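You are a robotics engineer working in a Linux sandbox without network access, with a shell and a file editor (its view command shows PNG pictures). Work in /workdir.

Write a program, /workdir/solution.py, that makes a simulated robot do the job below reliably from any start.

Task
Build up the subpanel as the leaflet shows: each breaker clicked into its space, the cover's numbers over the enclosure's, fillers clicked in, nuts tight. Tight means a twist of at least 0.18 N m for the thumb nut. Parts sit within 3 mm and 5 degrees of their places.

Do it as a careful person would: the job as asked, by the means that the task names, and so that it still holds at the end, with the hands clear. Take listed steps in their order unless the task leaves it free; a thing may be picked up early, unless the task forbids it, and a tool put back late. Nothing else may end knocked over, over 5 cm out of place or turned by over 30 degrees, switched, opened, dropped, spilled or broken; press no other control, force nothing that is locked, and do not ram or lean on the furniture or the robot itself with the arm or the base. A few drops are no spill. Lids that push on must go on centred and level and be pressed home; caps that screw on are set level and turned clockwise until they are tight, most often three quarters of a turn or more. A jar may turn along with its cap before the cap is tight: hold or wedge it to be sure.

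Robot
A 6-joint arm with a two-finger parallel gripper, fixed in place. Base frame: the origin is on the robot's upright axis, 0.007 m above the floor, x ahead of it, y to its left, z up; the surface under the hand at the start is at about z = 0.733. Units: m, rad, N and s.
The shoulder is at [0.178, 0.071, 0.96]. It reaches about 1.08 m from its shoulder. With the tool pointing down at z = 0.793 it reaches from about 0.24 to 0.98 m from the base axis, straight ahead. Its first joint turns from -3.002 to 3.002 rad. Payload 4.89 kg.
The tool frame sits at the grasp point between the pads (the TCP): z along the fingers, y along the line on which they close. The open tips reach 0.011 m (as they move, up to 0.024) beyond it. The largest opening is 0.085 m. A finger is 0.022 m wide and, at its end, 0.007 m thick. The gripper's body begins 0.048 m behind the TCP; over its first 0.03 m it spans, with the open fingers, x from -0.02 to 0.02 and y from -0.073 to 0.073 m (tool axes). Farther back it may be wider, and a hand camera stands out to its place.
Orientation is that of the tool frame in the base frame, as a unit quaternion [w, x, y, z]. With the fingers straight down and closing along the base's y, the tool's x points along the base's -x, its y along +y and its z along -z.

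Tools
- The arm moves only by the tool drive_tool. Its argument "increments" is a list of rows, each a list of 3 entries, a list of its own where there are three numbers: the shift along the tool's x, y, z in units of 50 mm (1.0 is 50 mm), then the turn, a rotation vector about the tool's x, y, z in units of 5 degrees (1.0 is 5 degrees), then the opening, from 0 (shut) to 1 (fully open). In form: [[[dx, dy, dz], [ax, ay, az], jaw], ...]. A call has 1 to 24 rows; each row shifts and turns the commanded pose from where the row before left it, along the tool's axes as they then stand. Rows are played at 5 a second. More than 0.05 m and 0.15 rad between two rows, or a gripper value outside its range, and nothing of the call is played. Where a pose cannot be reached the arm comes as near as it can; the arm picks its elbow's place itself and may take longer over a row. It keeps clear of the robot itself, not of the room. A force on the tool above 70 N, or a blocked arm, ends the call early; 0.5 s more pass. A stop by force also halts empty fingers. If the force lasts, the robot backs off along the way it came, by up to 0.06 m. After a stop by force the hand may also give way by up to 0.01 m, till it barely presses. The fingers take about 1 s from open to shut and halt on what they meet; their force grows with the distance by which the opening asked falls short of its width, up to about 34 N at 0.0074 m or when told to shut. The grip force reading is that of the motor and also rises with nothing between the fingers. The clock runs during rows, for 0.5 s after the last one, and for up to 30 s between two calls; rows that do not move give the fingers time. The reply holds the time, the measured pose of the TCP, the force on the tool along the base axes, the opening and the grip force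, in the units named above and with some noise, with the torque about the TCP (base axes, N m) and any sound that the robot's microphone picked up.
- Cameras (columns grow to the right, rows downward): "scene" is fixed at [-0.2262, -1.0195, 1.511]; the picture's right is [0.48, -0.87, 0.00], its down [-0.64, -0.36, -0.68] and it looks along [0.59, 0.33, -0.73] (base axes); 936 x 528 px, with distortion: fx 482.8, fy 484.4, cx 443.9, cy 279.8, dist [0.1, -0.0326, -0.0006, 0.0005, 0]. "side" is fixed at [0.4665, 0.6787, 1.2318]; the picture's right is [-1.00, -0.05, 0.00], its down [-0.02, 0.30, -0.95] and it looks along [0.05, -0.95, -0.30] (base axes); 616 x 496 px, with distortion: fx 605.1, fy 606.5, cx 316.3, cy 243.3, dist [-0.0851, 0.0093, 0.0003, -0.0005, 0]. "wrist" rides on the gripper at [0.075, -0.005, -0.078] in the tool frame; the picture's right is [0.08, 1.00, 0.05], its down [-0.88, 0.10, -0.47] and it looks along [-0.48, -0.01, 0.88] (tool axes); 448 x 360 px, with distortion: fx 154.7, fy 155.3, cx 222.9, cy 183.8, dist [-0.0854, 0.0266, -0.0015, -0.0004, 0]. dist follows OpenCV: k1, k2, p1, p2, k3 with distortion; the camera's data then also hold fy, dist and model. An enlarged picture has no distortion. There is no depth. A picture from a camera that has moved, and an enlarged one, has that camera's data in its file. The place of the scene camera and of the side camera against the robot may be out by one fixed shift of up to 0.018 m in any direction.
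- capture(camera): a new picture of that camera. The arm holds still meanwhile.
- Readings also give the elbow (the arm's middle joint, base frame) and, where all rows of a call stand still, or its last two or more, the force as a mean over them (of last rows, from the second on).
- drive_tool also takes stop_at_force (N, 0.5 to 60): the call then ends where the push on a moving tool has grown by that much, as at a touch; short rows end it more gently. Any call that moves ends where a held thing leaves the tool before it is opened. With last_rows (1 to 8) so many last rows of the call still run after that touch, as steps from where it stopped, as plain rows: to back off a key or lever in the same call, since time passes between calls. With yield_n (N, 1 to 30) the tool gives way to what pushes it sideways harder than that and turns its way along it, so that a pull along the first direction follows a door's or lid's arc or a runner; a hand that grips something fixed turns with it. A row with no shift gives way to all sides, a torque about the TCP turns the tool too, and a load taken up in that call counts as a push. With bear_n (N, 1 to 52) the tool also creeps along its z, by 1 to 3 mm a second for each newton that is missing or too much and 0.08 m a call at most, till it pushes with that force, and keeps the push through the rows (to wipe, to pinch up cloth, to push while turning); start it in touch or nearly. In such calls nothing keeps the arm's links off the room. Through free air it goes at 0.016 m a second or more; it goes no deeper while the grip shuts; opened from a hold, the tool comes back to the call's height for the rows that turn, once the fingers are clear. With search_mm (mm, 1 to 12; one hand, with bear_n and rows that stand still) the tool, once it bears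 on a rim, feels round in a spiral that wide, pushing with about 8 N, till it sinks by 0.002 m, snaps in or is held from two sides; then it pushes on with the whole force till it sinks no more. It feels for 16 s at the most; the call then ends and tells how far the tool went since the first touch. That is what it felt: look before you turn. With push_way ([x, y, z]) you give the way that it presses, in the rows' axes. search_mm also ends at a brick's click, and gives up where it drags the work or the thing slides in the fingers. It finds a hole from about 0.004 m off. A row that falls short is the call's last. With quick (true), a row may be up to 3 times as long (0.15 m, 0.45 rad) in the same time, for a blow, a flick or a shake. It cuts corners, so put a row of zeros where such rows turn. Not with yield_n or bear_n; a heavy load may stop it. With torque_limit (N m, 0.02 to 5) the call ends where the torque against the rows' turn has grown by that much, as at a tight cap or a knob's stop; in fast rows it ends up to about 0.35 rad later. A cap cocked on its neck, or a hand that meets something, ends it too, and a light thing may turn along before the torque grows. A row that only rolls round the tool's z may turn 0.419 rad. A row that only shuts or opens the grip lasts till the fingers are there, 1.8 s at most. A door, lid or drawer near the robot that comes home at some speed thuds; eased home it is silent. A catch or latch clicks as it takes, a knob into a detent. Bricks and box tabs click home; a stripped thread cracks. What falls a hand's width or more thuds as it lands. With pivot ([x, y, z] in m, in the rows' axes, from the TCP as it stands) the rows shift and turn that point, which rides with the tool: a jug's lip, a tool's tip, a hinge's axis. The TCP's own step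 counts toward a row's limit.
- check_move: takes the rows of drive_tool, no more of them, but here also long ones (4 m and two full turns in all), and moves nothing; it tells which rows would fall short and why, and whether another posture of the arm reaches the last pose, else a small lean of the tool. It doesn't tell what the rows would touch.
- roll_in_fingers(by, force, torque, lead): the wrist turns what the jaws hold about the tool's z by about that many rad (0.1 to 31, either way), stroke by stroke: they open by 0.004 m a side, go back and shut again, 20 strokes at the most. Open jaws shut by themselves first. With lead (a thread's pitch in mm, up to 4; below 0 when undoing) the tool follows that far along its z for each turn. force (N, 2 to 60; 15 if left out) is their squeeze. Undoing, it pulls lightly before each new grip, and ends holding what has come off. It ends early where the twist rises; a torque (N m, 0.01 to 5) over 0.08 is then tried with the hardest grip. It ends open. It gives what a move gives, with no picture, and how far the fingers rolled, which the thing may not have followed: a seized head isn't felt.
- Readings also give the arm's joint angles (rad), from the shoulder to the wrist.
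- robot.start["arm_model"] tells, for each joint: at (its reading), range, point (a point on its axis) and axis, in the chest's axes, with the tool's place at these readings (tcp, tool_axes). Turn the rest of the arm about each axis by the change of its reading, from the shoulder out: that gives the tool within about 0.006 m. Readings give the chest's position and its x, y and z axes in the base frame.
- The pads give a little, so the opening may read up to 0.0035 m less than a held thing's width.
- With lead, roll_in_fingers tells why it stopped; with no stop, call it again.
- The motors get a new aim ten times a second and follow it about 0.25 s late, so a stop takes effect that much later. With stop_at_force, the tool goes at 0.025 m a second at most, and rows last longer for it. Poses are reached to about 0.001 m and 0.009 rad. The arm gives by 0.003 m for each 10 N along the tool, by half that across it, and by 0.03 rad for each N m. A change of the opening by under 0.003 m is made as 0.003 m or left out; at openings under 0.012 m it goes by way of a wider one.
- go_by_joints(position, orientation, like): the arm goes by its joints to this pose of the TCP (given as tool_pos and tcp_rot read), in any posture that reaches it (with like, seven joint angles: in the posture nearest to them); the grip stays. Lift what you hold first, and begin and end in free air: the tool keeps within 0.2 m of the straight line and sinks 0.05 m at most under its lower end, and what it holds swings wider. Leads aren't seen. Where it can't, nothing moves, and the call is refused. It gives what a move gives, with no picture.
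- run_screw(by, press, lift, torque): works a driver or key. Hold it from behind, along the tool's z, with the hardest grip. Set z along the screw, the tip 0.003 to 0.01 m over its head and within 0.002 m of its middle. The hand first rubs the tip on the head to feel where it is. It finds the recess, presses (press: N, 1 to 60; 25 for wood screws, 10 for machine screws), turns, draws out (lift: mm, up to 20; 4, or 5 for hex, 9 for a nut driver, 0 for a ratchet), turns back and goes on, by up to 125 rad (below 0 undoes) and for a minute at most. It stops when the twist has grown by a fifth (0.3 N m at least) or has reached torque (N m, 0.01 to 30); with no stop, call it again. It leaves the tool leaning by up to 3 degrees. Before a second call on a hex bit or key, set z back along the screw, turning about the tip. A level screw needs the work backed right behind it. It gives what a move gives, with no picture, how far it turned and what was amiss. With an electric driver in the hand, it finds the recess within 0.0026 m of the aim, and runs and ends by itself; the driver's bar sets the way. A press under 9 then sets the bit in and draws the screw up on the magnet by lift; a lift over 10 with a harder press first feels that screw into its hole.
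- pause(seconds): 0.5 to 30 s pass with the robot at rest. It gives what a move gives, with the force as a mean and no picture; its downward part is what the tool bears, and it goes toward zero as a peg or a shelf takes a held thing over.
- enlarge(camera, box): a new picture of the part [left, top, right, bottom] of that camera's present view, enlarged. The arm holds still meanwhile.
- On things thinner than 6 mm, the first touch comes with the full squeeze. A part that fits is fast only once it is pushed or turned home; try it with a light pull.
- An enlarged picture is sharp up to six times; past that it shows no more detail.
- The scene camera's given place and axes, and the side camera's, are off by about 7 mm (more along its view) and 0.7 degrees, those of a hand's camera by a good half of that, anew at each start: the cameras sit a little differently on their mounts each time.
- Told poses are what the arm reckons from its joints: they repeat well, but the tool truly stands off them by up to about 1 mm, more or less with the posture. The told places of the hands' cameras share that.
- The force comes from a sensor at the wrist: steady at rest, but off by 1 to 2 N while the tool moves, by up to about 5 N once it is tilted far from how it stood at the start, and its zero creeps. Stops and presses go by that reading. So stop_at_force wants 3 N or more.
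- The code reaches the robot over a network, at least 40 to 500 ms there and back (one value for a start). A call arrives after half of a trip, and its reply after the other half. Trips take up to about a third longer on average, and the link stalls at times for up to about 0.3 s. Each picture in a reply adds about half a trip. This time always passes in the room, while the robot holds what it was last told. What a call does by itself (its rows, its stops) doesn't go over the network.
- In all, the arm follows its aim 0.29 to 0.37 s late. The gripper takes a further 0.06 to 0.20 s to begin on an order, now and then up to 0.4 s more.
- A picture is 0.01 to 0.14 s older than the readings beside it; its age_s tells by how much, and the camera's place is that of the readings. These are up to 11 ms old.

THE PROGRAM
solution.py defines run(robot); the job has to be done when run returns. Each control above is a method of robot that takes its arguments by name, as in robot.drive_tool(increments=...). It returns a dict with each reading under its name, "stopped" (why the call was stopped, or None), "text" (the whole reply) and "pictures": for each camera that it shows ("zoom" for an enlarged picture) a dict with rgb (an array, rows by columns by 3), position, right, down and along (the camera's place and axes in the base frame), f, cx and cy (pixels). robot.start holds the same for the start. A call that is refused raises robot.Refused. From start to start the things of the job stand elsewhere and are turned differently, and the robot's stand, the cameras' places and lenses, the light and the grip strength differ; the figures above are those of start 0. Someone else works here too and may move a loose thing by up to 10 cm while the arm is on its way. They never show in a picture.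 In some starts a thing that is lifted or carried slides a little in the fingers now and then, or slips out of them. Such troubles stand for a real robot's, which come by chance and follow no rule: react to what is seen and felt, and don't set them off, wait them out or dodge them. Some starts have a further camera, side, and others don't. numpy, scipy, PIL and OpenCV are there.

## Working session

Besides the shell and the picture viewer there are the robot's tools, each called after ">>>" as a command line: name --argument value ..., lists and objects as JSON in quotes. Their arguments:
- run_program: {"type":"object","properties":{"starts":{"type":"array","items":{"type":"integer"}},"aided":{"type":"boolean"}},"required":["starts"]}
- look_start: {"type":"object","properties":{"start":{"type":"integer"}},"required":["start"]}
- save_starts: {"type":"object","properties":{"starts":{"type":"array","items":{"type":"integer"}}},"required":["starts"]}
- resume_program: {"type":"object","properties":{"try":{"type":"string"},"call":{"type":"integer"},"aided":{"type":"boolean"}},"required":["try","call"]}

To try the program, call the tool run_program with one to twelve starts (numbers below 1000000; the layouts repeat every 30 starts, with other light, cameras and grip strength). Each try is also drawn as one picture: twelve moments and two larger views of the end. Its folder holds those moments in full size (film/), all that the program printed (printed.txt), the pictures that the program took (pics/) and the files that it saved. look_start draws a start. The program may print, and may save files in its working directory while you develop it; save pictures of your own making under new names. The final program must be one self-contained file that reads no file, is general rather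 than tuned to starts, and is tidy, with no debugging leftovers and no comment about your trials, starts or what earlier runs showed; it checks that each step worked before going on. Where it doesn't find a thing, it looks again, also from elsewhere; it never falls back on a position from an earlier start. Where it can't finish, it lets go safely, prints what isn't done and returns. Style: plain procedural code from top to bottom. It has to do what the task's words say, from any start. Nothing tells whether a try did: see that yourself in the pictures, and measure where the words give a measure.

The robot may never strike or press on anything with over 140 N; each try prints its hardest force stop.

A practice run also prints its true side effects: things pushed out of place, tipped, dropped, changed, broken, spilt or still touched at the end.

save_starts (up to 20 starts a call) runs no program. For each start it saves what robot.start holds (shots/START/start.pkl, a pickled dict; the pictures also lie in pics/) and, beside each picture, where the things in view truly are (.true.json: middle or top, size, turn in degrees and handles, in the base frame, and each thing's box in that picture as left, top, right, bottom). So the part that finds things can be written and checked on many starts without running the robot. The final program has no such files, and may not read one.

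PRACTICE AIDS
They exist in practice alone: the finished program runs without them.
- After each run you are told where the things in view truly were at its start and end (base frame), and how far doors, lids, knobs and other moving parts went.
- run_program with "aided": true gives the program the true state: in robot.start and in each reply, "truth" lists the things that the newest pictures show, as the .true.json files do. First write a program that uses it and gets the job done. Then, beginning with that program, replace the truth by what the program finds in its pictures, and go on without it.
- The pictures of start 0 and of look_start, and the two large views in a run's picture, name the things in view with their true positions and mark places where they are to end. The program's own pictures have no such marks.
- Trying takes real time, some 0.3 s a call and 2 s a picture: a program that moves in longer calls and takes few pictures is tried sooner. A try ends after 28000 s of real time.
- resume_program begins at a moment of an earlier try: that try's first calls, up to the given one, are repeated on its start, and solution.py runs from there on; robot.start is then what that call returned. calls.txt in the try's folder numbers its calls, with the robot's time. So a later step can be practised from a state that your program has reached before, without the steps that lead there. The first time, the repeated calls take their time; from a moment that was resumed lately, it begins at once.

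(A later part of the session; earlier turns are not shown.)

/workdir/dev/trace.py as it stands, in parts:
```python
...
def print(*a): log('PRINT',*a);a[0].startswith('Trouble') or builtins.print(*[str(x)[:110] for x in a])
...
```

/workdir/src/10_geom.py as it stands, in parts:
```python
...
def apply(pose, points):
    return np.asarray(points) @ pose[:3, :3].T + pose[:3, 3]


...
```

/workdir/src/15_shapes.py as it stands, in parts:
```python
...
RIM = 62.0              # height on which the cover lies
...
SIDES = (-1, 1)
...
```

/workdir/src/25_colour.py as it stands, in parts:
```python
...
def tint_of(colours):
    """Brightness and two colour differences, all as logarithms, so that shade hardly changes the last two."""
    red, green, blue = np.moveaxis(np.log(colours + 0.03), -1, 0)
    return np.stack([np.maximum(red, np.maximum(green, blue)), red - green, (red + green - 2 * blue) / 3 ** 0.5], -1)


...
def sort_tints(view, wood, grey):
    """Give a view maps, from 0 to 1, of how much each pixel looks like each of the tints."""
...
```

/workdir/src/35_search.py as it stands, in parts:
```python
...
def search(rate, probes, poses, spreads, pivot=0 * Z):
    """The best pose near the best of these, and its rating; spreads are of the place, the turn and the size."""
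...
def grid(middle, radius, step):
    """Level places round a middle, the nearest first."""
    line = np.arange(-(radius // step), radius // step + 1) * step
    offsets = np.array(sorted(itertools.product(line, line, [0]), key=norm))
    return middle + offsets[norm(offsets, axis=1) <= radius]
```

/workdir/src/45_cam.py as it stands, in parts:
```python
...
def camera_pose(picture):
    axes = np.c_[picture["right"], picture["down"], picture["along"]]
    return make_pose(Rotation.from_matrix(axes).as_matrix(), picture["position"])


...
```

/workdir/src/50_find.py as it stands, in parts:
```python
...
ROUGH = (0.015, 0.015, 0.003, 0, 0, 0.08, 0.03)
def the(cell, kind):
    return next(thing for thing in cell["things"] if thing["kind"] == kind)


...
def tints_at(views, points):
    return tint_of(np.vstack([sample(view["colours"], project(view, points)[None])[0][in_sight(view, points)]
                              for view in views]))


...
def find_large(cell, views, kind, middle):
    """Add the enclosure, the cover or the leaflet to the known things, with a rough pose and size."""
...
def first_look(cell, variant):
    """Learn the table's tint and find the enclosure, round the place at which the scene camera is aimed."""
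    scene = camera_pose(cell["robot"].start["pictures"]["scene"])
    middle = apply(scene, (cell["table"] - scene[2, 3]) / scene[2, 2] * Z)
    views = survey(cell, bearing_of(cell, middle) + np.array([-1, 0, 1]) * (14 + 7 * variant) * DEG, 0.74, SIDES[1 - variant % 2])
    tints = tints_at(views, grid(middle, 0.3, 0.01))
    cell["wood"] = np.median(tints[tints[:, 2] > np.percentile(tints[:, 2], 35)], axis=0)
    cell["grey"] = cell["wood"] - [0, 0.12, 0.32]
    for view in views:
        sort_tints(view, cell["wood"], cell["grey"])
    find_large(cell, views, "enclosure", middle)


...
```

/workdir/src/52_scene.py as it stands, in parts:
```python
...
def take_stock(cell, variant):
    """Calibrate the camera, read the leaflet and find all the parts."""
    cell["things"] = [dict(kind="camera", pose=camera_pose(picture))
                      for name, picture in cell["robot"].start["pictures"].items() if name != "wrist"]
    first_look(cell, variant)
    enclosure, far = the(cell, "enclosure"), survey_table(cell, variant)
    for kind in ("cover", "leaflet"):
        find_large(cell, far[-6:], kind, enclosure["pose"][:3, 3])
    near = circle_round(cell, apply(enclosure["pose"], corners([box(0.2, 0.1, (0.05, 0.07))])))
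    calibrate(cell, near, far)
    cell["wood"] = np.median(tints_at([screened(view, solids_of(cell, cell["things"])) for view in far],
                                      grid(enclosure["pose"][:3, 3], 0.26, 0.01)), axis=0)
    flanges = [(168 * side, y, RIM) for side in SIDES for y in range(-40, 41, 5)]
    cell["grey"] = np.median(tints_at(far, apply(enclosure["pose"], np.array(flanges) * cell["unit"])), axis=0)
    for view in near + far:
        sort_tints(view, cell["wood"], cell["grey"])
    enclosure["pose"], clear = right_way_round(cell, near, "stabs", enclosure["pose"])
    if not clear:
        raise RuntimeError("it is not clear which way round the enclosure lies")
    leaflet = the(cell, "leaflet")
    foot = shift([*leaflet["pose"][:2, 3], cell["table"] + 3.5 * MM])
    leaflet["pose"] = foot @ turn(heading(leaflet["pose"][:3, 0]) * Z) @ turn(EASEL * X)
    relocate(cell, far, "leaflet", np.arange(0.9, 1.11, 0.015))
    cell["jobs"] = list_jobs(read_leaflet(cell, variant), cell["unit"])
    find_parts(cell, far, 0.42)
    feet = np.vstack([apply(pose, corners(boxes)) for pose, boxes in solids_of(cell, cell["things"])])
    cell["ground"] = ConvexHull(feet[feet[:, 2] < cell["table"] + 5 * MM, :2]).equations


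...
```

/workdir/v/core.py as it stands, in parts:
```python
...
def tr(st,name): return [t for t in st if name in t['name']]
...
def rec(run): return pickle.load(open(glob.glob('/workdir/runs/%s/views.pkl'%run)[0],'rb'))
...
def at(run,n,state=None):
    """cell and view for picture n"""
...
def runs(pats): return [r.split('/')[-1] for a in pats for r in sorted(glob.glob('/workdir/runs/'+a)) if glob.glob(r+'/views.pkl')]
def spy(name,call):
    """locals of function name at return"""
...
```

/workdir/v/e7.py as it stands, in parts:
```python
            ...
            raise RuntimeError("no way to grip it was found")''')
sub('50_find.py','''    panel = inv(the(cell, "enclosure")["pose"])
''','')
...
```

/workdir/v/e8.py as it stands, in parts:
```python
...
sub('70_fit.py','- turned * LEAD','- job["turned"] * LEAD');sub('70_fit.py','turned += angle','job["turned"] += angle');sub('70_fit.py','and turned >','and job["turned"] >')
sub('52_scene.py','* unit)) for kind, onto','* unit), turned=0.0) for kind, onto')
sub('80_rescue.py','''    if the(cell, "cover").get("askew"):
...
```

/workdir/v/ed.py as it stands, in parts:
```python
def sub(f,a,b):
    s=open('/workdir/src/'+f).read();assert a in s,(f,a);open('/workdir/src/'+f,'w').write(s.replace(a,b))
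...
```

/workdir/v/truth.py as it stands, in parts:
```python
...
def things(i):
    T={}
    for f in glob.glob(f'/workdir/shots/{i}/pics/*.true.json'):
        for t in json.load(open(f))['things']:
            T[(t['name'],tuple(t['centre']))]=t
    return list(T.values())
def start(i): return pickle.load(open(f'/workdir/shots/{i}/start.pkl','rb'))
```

View /workdir/v/a.jpg

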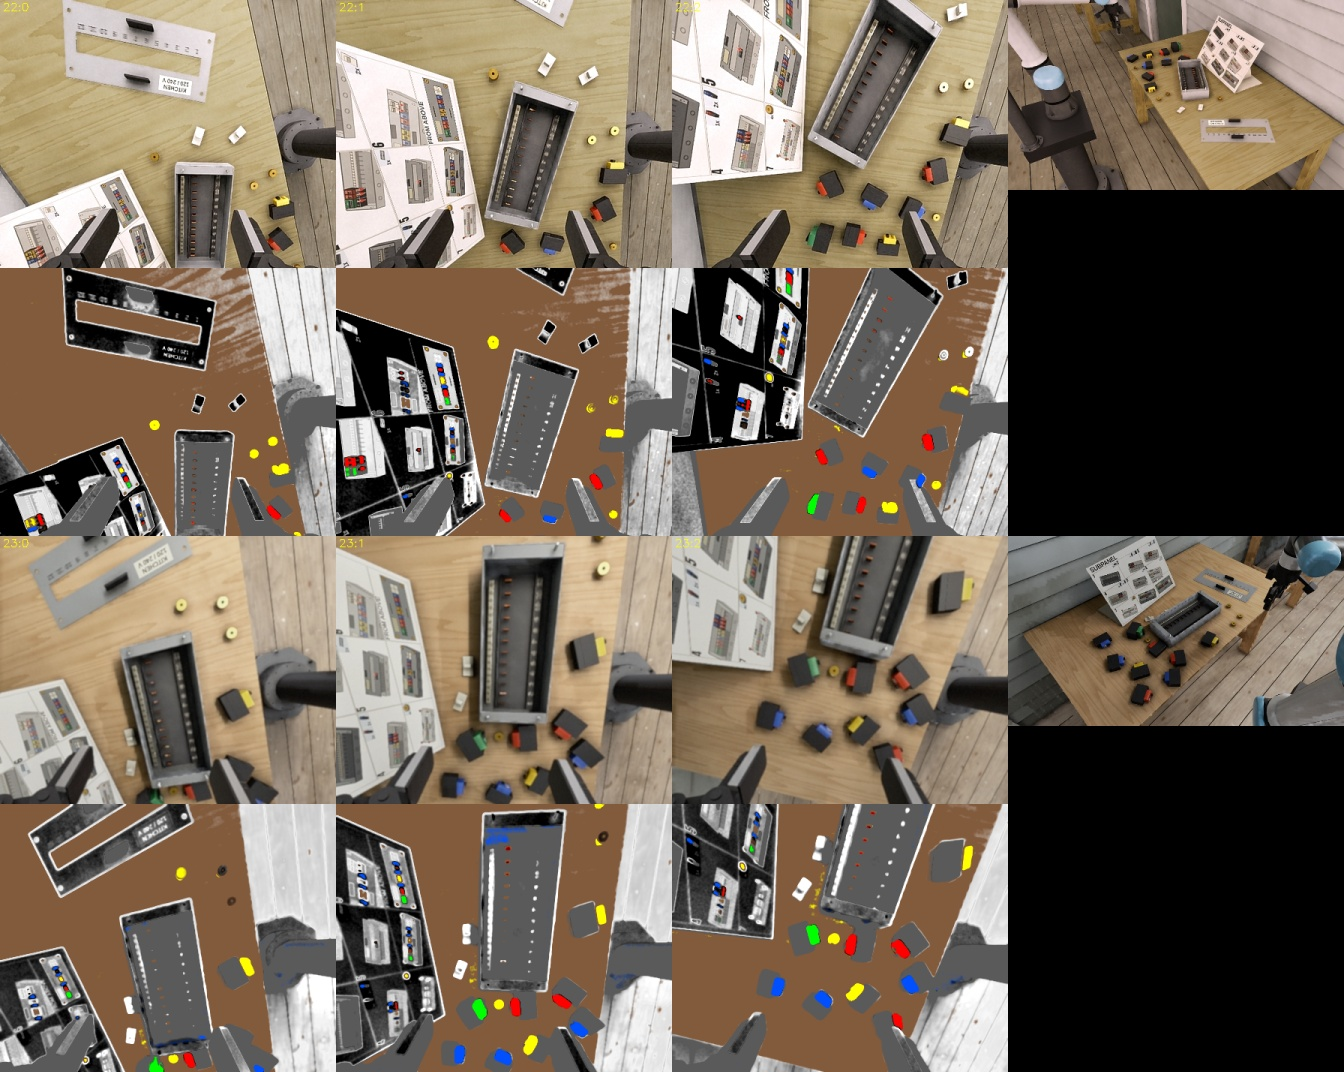

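```bash
cd /workdir/v; export OMP_NUM_THREADS=1; cat > gr.py <<'E'
from core import *
for run in runs(['017*','018*','019*']):
    d=rec(run);V=[at(run,n,0) for n in range(3)];cell=V[0][0];views=[v for _,v in V]
    scene = camera_pose(cell["robot"].start["pictures"]["scene"]);middle = apply(scene, (cell["table"] - scene[2, 3]) / scene[2, 2] * Z)
    t=tints_at(views, grid(middle, 0.3, 0.01));wood=np.median(t[t[:, 2] > np.percentile(t[:, 2], 35)], axis=0)
    T=tint_of(np.vstack([v['colours'][v['depth']>1] for v in views]))
    B=T[T[:,0]>wood[0]-.2]
    o=[]
    for p in (10,20,30):
        g=np.median(B[B[:,2]<np.percentile(B[:,2],p)],0);o.append(g[1:]-d['end']['grey'][1:])
    print(run,'wood',wood,'true off',d['end']['wood']-d['end']['grey'],'err old',(wood-[0,.12,.32]-d['end']['grey'])[1:],'new',*o)
E
python3 gr.py
```

```text
017_start0 wood [-0.4   0.12  0.49] true off [0.   0.07 0.37] err old [-0.05  0.03] new [-0. -0.] [0.01 0.02] [0.02 0.04]
017_start1 wood [-0.57  0.2   0.24] true off [-0.02  0.2   0.34] err old [0.08 0.02] new [0.01 0.02] [0.03 0.05] [0.03 0.06]
017_start2 wood [-0.96  0.08  0.32] true off [-0.17  0.08  0.31] err old [-0.04 -0.05] new [-0. -0.] [0.   0.01] [0.01 0.03]
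017_start5 wood [-0.6   0.22  0.25] true off [-0.02  0.13  0.22] err old [ 0.02 -0.09] new [0.01 0.02] [0.02 0.03] [0.02 0.03]
017_start6 wood [-0.24  0.25  0.28] true off [0.07 0.14 0.24] err old [ 0.02 -0.08] new [-0.  0.] [0.01 0.03] [0.01 0.04]
017_start7 wood [-0.58  0.13  0.47] true off [-0.14  0.11  0.41] err old [-0.   0.1] new [-0.  0.] [0.   0.01] [0.   0.02]
018_start10 wood [-0.56  0.18  0.37] true off [0.05 0.12 0.44] err old [-0.    0.05] new [0.   0.01] [0.01 0.02] [0.02 0.07]
018_start11 wood [-0.53  0.17  0.4 ] true off [-0.03  0.13  0.45] err old [-0.    0.09] new [0.   0.01] [0.02 0.07] [0.03 0.09]
018_start12 wood [-0.62  0.26  0.48] true off [-0.14  0.21  0.38] err old [0.08 0.04] new [0. 0.] [0.01 0.01] [0.02 0.02]
018_start13 wood [-0.61  0.04  0.24] true off [-0.02  0.14  0.27] err old [ 0.03 -0.04] new [0.02 0.02] [0.02 0.04] [0.03 0.05]
018_start14 wood [-0.47  0.06  0.15] true off [-0.19  0.1   0.27] err old [-0.04 -0.09] new [0. 0.] [0.01 0.02] [0.02 0.04]
018_start15 wood [-0.4  0.1  0.3] true off [-0.1   0.08  0.42] err old [-0.04  0.06] new [0.   0.01] [0.02 0.05] [0.02 0.06]
018_start16 wood [-0.45  0.17  0.42] true off [-0.06  0.13  0.35] err old [-0.01  0.01] new [-0. -0.] [0.   0.01] [0.01 0.01]
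018_start17 wood [-0.61  0.07  0.33] true off [-0.13  0.07  0.35] err old [-0.06  0.04] new [-0.    0.02] [-0.    0.04] [0.   0.04]
018_start18 wood [-0.5   0.12  0.45] true off [0.05 0.07 0.35] err old [-0.04  0.04] new [0.   0.02] [0.   0.02] [0.01 0.03]
018_start19 wood [-0.7   0.16  0.39] true off [0.03 0.13 0.29] err old [ 0.01 -0.05] new [0.01 0.01] [0.01 0.03] [0.02 0.04]
018_start8 wood [-0.59  0.02  0.37] true off [-0.03  0.09  0.35] err old [-0.02  0.06] new [0.01 0.01] [0.02 0.03] [0.02 0.04]
018_start9 wood [-0.72  0.09  0.23] true off [-0.14  0.11  0.28] err old [-0.01 -0.03] new [0.01 0.01] [0.01 0.05] [0.01 0.05]
019_start20 wood [-0.79  0.06  0.29] true off [-0.29  0.1   0.33] err old [-0.01  0.02] new [0. 0.] [0.02 0.04] [0.03 0.06]
019_start21 wood [-0.45  0.34  0.47] true off [0.03 0.27 0.33] err old [0.15 0.  ] new [-0.01 -0.02] [-0.   -0.01] [0.01 0.01]
019_start22 wood [-0.41  0.13  0.49] true off [0.   0.12 0.32] err old [0. 0.] new [ 0.01 -0.16] [ 0.02 -0.15] [ 0.03 -0.14]
019_start23 wood [-0.5   0.2   0.48] true off [0.   0.12 0.32] err old [-0.   -0.01] new [-0.08 -0.13] [-0.08 -0.12] [-0.07 -0.11]
019_start24 wood [-0.63  0.14  0.3 ] true off [-0.08  0.15  0.28] err old [ 0.03 -0.03] new [0.   0.01] [0.02 0.06] [0.03 0.06]
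019_start25 wood [-0.65  0.28  0.4 ] true off [-0.01  0.26  0.38] err old [0.13 0.04] new [0.   0.01] [0.01 0.02] [0.01 0.03]
019_start26 wood [-0.6   0.08  0.21] true off [-0.19  0.22  0.31] err old [ 0.05 -0.06] new [0.   0.01] [0.03 0.03] [0.04 0.05]
019_start28 wood [-0.45  0.16  0.25] true off [0.1  0.14 0.27] err old [ 0.02 -0.04] new [0.01 0.01] [0.02 0.03] [0.02 0.04]
019_start29 wood [-0.58  0.07  0.36] true off [-0.13  0.13  0.44] err old [0.01 0.09] new [0.01 0.01] [0.03 0.07] [0.04 0.09]
019_start3 wood [-0.59  0.17  0.42] true off [0.07 0.1  0.32] err old [-0.02 -0.01] new [ 0. -0.] [0. 0.] [0.01 0.01]
019_start4 wood [-0.59  0.16  0.28] true off [-0.06  0.14  0.2 ] err old [ 0.01 -0.12] new [-0.  0.] [0.   0.02] [0.   0.04]
```

```bash
cd /workdir/v; export OMP_NUM_THREADS=1; python3 - <<'E'
from ed import *
sub('50_find.py','''    cell["grey"] = cell["wood"] - [0, 0.12, 0.32]
''','''    tints = tint_of(np.vstack([view["colours"][view["depth"] > 1] for view in views]))
    bright = tints[tints[:, 0] > cell["wood"][0] - 0.2]
    cell["grey"] = np.median(bright[bright[:, 2] < np.percentile(bright[:, 2], 10)], axis=0)
''')
sub('50_find.py','"""Learn the table\'s tint and find','"""Learn the tints of the table and of grey things, and find')
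sub('52_scene.py','''    flanges = [(168 * side, y, RIM) for side in SIDES for y in range(-40, 41, 5)]
    cell["grey"] = np.median(tints_at(far, apply(enclosure["pose"], np.array(flanges) * cell["unit"])), axis=0)
''','')
E
cat ed.py; cat > fl.py <<'E'
from core import *
import core,truth,re
for run in runs(sys.argv[1:]):
    d=rec(run);T=truth.things(int(re.findall(r'start(\d+)',run)[0])%30)
    V=[at(run,n,0) for n in range(14)];cell=V[0][0];views=[v for _,v in V]
    core.survey=lambda *a:views[:3]
    o=[]
    l=spy('find_large',lambda:first_look(cell,0));E=np.array(tr(T,'encl')[0]['centre'])
    o.append('E %.2f %3.0f'%(l['score'],norm((l['pose'][:3,3]-E)[:2])*1e3))
    P=l['poses'];P=P[norm(P[:,:2,3]-E[:2],axis=1)>.2];p,s=search(partial(likeness,views[:3]),cell['marks']['enclosure'],P,ROUGH);o.append('next %.2f %3.0f'%(s,norm((p[:3,3]-E)[:2])*1e3))
    for v in views: sort_tints(v,cell['wood'],cell['grey'])
    for k,nm in (('cover','cover'),('leaflet','leaflet')):
        l=spy('find_large',lambda:find_large(cell,views[-6:],k,the(cell,'enclosure')['pose'][:3,3]));t=tr(T,nm)
        o.append('| %s %.2f %3.0f'%(k[0],l['score'],norm((l['pose'][:3,3]-t[0]['centre'])[:2])*1e3 if t else -1))
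        P=l['poses'];P=P[norm(P[:,:2,3]-l['pose'][:2,3],axis=1)>.2];p,s=search(partial(likeness,views[-6:]),cell['marks'][k],P,ROUGH);o.append('next %.2f %3.0f'%(s,norm((p-l['pose'])[:2,3])*1e3))
    print(run,*o,flush=True)
E
(python3 fl.py '019*' '017_start[012]' > s1.txt &  python3 fl.py '018*' '017_start[567]' > s2.txt; wait); cat s1.txt s2.txt
```

```text
def sub(f,a,b):
    s=open('/workdir/src/'+f).read();assert a in s,(f,a);open('/workdir/src/'+f,'w').write(s.replace(a,b))
def cut(f,a,b,new):
    s=open('/workdir/src/'+f).read();i=s.index(a);j=s.index(b,i) if b else len(s);open('/workdir/src/'+f,'w').write(s[:i]+new+s[j:])
def fn(name,new):
    import glob,re
    for f in glob.glob('/workdir/src/*.py'):
        s=open(f).read();m=re.search(r'^def %s\(.*?(?=\n\n\n|\n\Z)'%name,s,re.S|re.M)
        if m:
            open(f,'w').write(s[:m.start()]+new.strip('\n')+s[m.end():] if new else s[:m.start()-3]+s[m.end():]);return
    raise KeyError(name)
019_start20 E 0.91   8 next 0.63 147 | c 0.86  10 next 0.64 246 | l 0.84  -1 next 0.67 330
019_start21 E 0.88   5 next 0.64 307 | c 0.85   7 next 0.62 539 | l 0.81  -1 next 0.63 435
019_start22 E 0.93   9 next 0.65 335 | c 0.84   7 next 0.66 517 | l 0.85  -1 next 0.63 153
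019_start23 E 0.88   7 next 0.65 304 | c 0.83   2 next 0.60 506 | l 0.83  -1 next 0.58 626
019_start24 E 0.90   2 next 0.66 310 | c 0.83   2 next 0.61 331 | l 0.79  -1 next 0.63 371
019_start25 E 0.92   4 next 0.60 278 | c 0.83   0 next 0.63 493 | l 0.85  -1 next 0.59 516
019_start26 E 0.92   1 next 0.59 296 | c 0.86   1 next 0.61 519 | l 0.83  -1 next 0.69 481
019_start28 E 0.89   2 next 0.66 285 | c 0.83   3 next 0.63 473 | l 0.79  -1 next 0.60 380
019_start29 E 0.92   9 next 0.68 294 | c 0.83  11 next 0.62 432 | l 0.82  -1 next 0.59 397
019_start3 E 0.88   5 next 0.63 241 | c 0.83   3 next 0.67 469 | l 0.82  -1 next 0.64 419
019_start4 E 0.80   3 next 0.66 308 | c 0.84   1 next 0.62 609 | l 0.76  -1 next 0.65 446
017_start0 E 0.85   1 next 0.64 201 | c 0.83   3 next 0.65 374 | l 0.71  -1 next 0.64 308
017_start1 E 0.89   4 next 0.61 177 | c 0.84   8 next 0.65 408 | l 0.74  -1 next 0.61 553
017_start2 E 0.89   6 next 0.63 285 | c 0.83   4 next 0.64 449 | l 0.80  -1 next 0.65 426
018_start10 E 0.86   7 next 0.65 221 | c 0.83   4 next 0.67 535 | l 0.79  -1 next 0.58 471
018_start11 E 0.90   6 next 0.64 239 | c 0.85   5 next 0.67 482 | l 0.78  -1 next 0.65 390
018_start12 E 0.88   4 next 0.63 298 | c 0.83   5 next 0.64 321 | l 0.86  -1 next 0.61 505
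018_start13 E 0.89   4 next 0.64 306 | c 0.85   4 next 0.64 389 | l 0.83  -1 next 0.64 349
018_start14 E 0.91   2 next 0.62 294 | c 0.85   2 next 0.67 435 | l 0.82  -1 next 0.64 429
018_start15 E 0.91  12 next 0.66 219 | c 0.84   9 next 0.68 508 | l 0.78  -1 next 0.68 406
018_start16 E 0.89   6 next 0.65 298 | c 0.85   3 next 0.66 537 | l 0.81  -1 next 0.64 436
018_start17 E 0.92   5 next 0.61 286 | c 0.82  10 next 0.62 430 | l 0.78  -1 next 0.62 252
018_start18 E 0.88   1 next 0.64 325 | c 0.81   1 next 0.65 548 | l 0.80  -1 next 0.59 476
018_start19 E 0.89   5 next 0.64 243 | c 0.83   3 next 0.67 455 | l 0.79  -1 next 0.61 453
018_start8 E 0.92   5 next 0.64 232 | c 0.85   2 next 0.68 215 | l 0.81  -1 next 0.65 209
018_start9 E 0.90   3 next 0.61 337 | c 0.81   1 next 0.59 537 | l 0.81  -1 next 0.62 354
017_start5 E 0.88   6 next 0.61 668 | c 0.82   5 next 0.63 220 | l 0.79  -1 next 0.58 195
017_start6 E 0.83   3 next 0.66 295 | c 0.82   3 next 0.60 672 | l 0.75  -1 next 0.58 204
017_start7 E 0.85   4 next 0.60 200 | c 0.86   4 next 0.65 314 | l 0.87  -1 next 0.61 377
```

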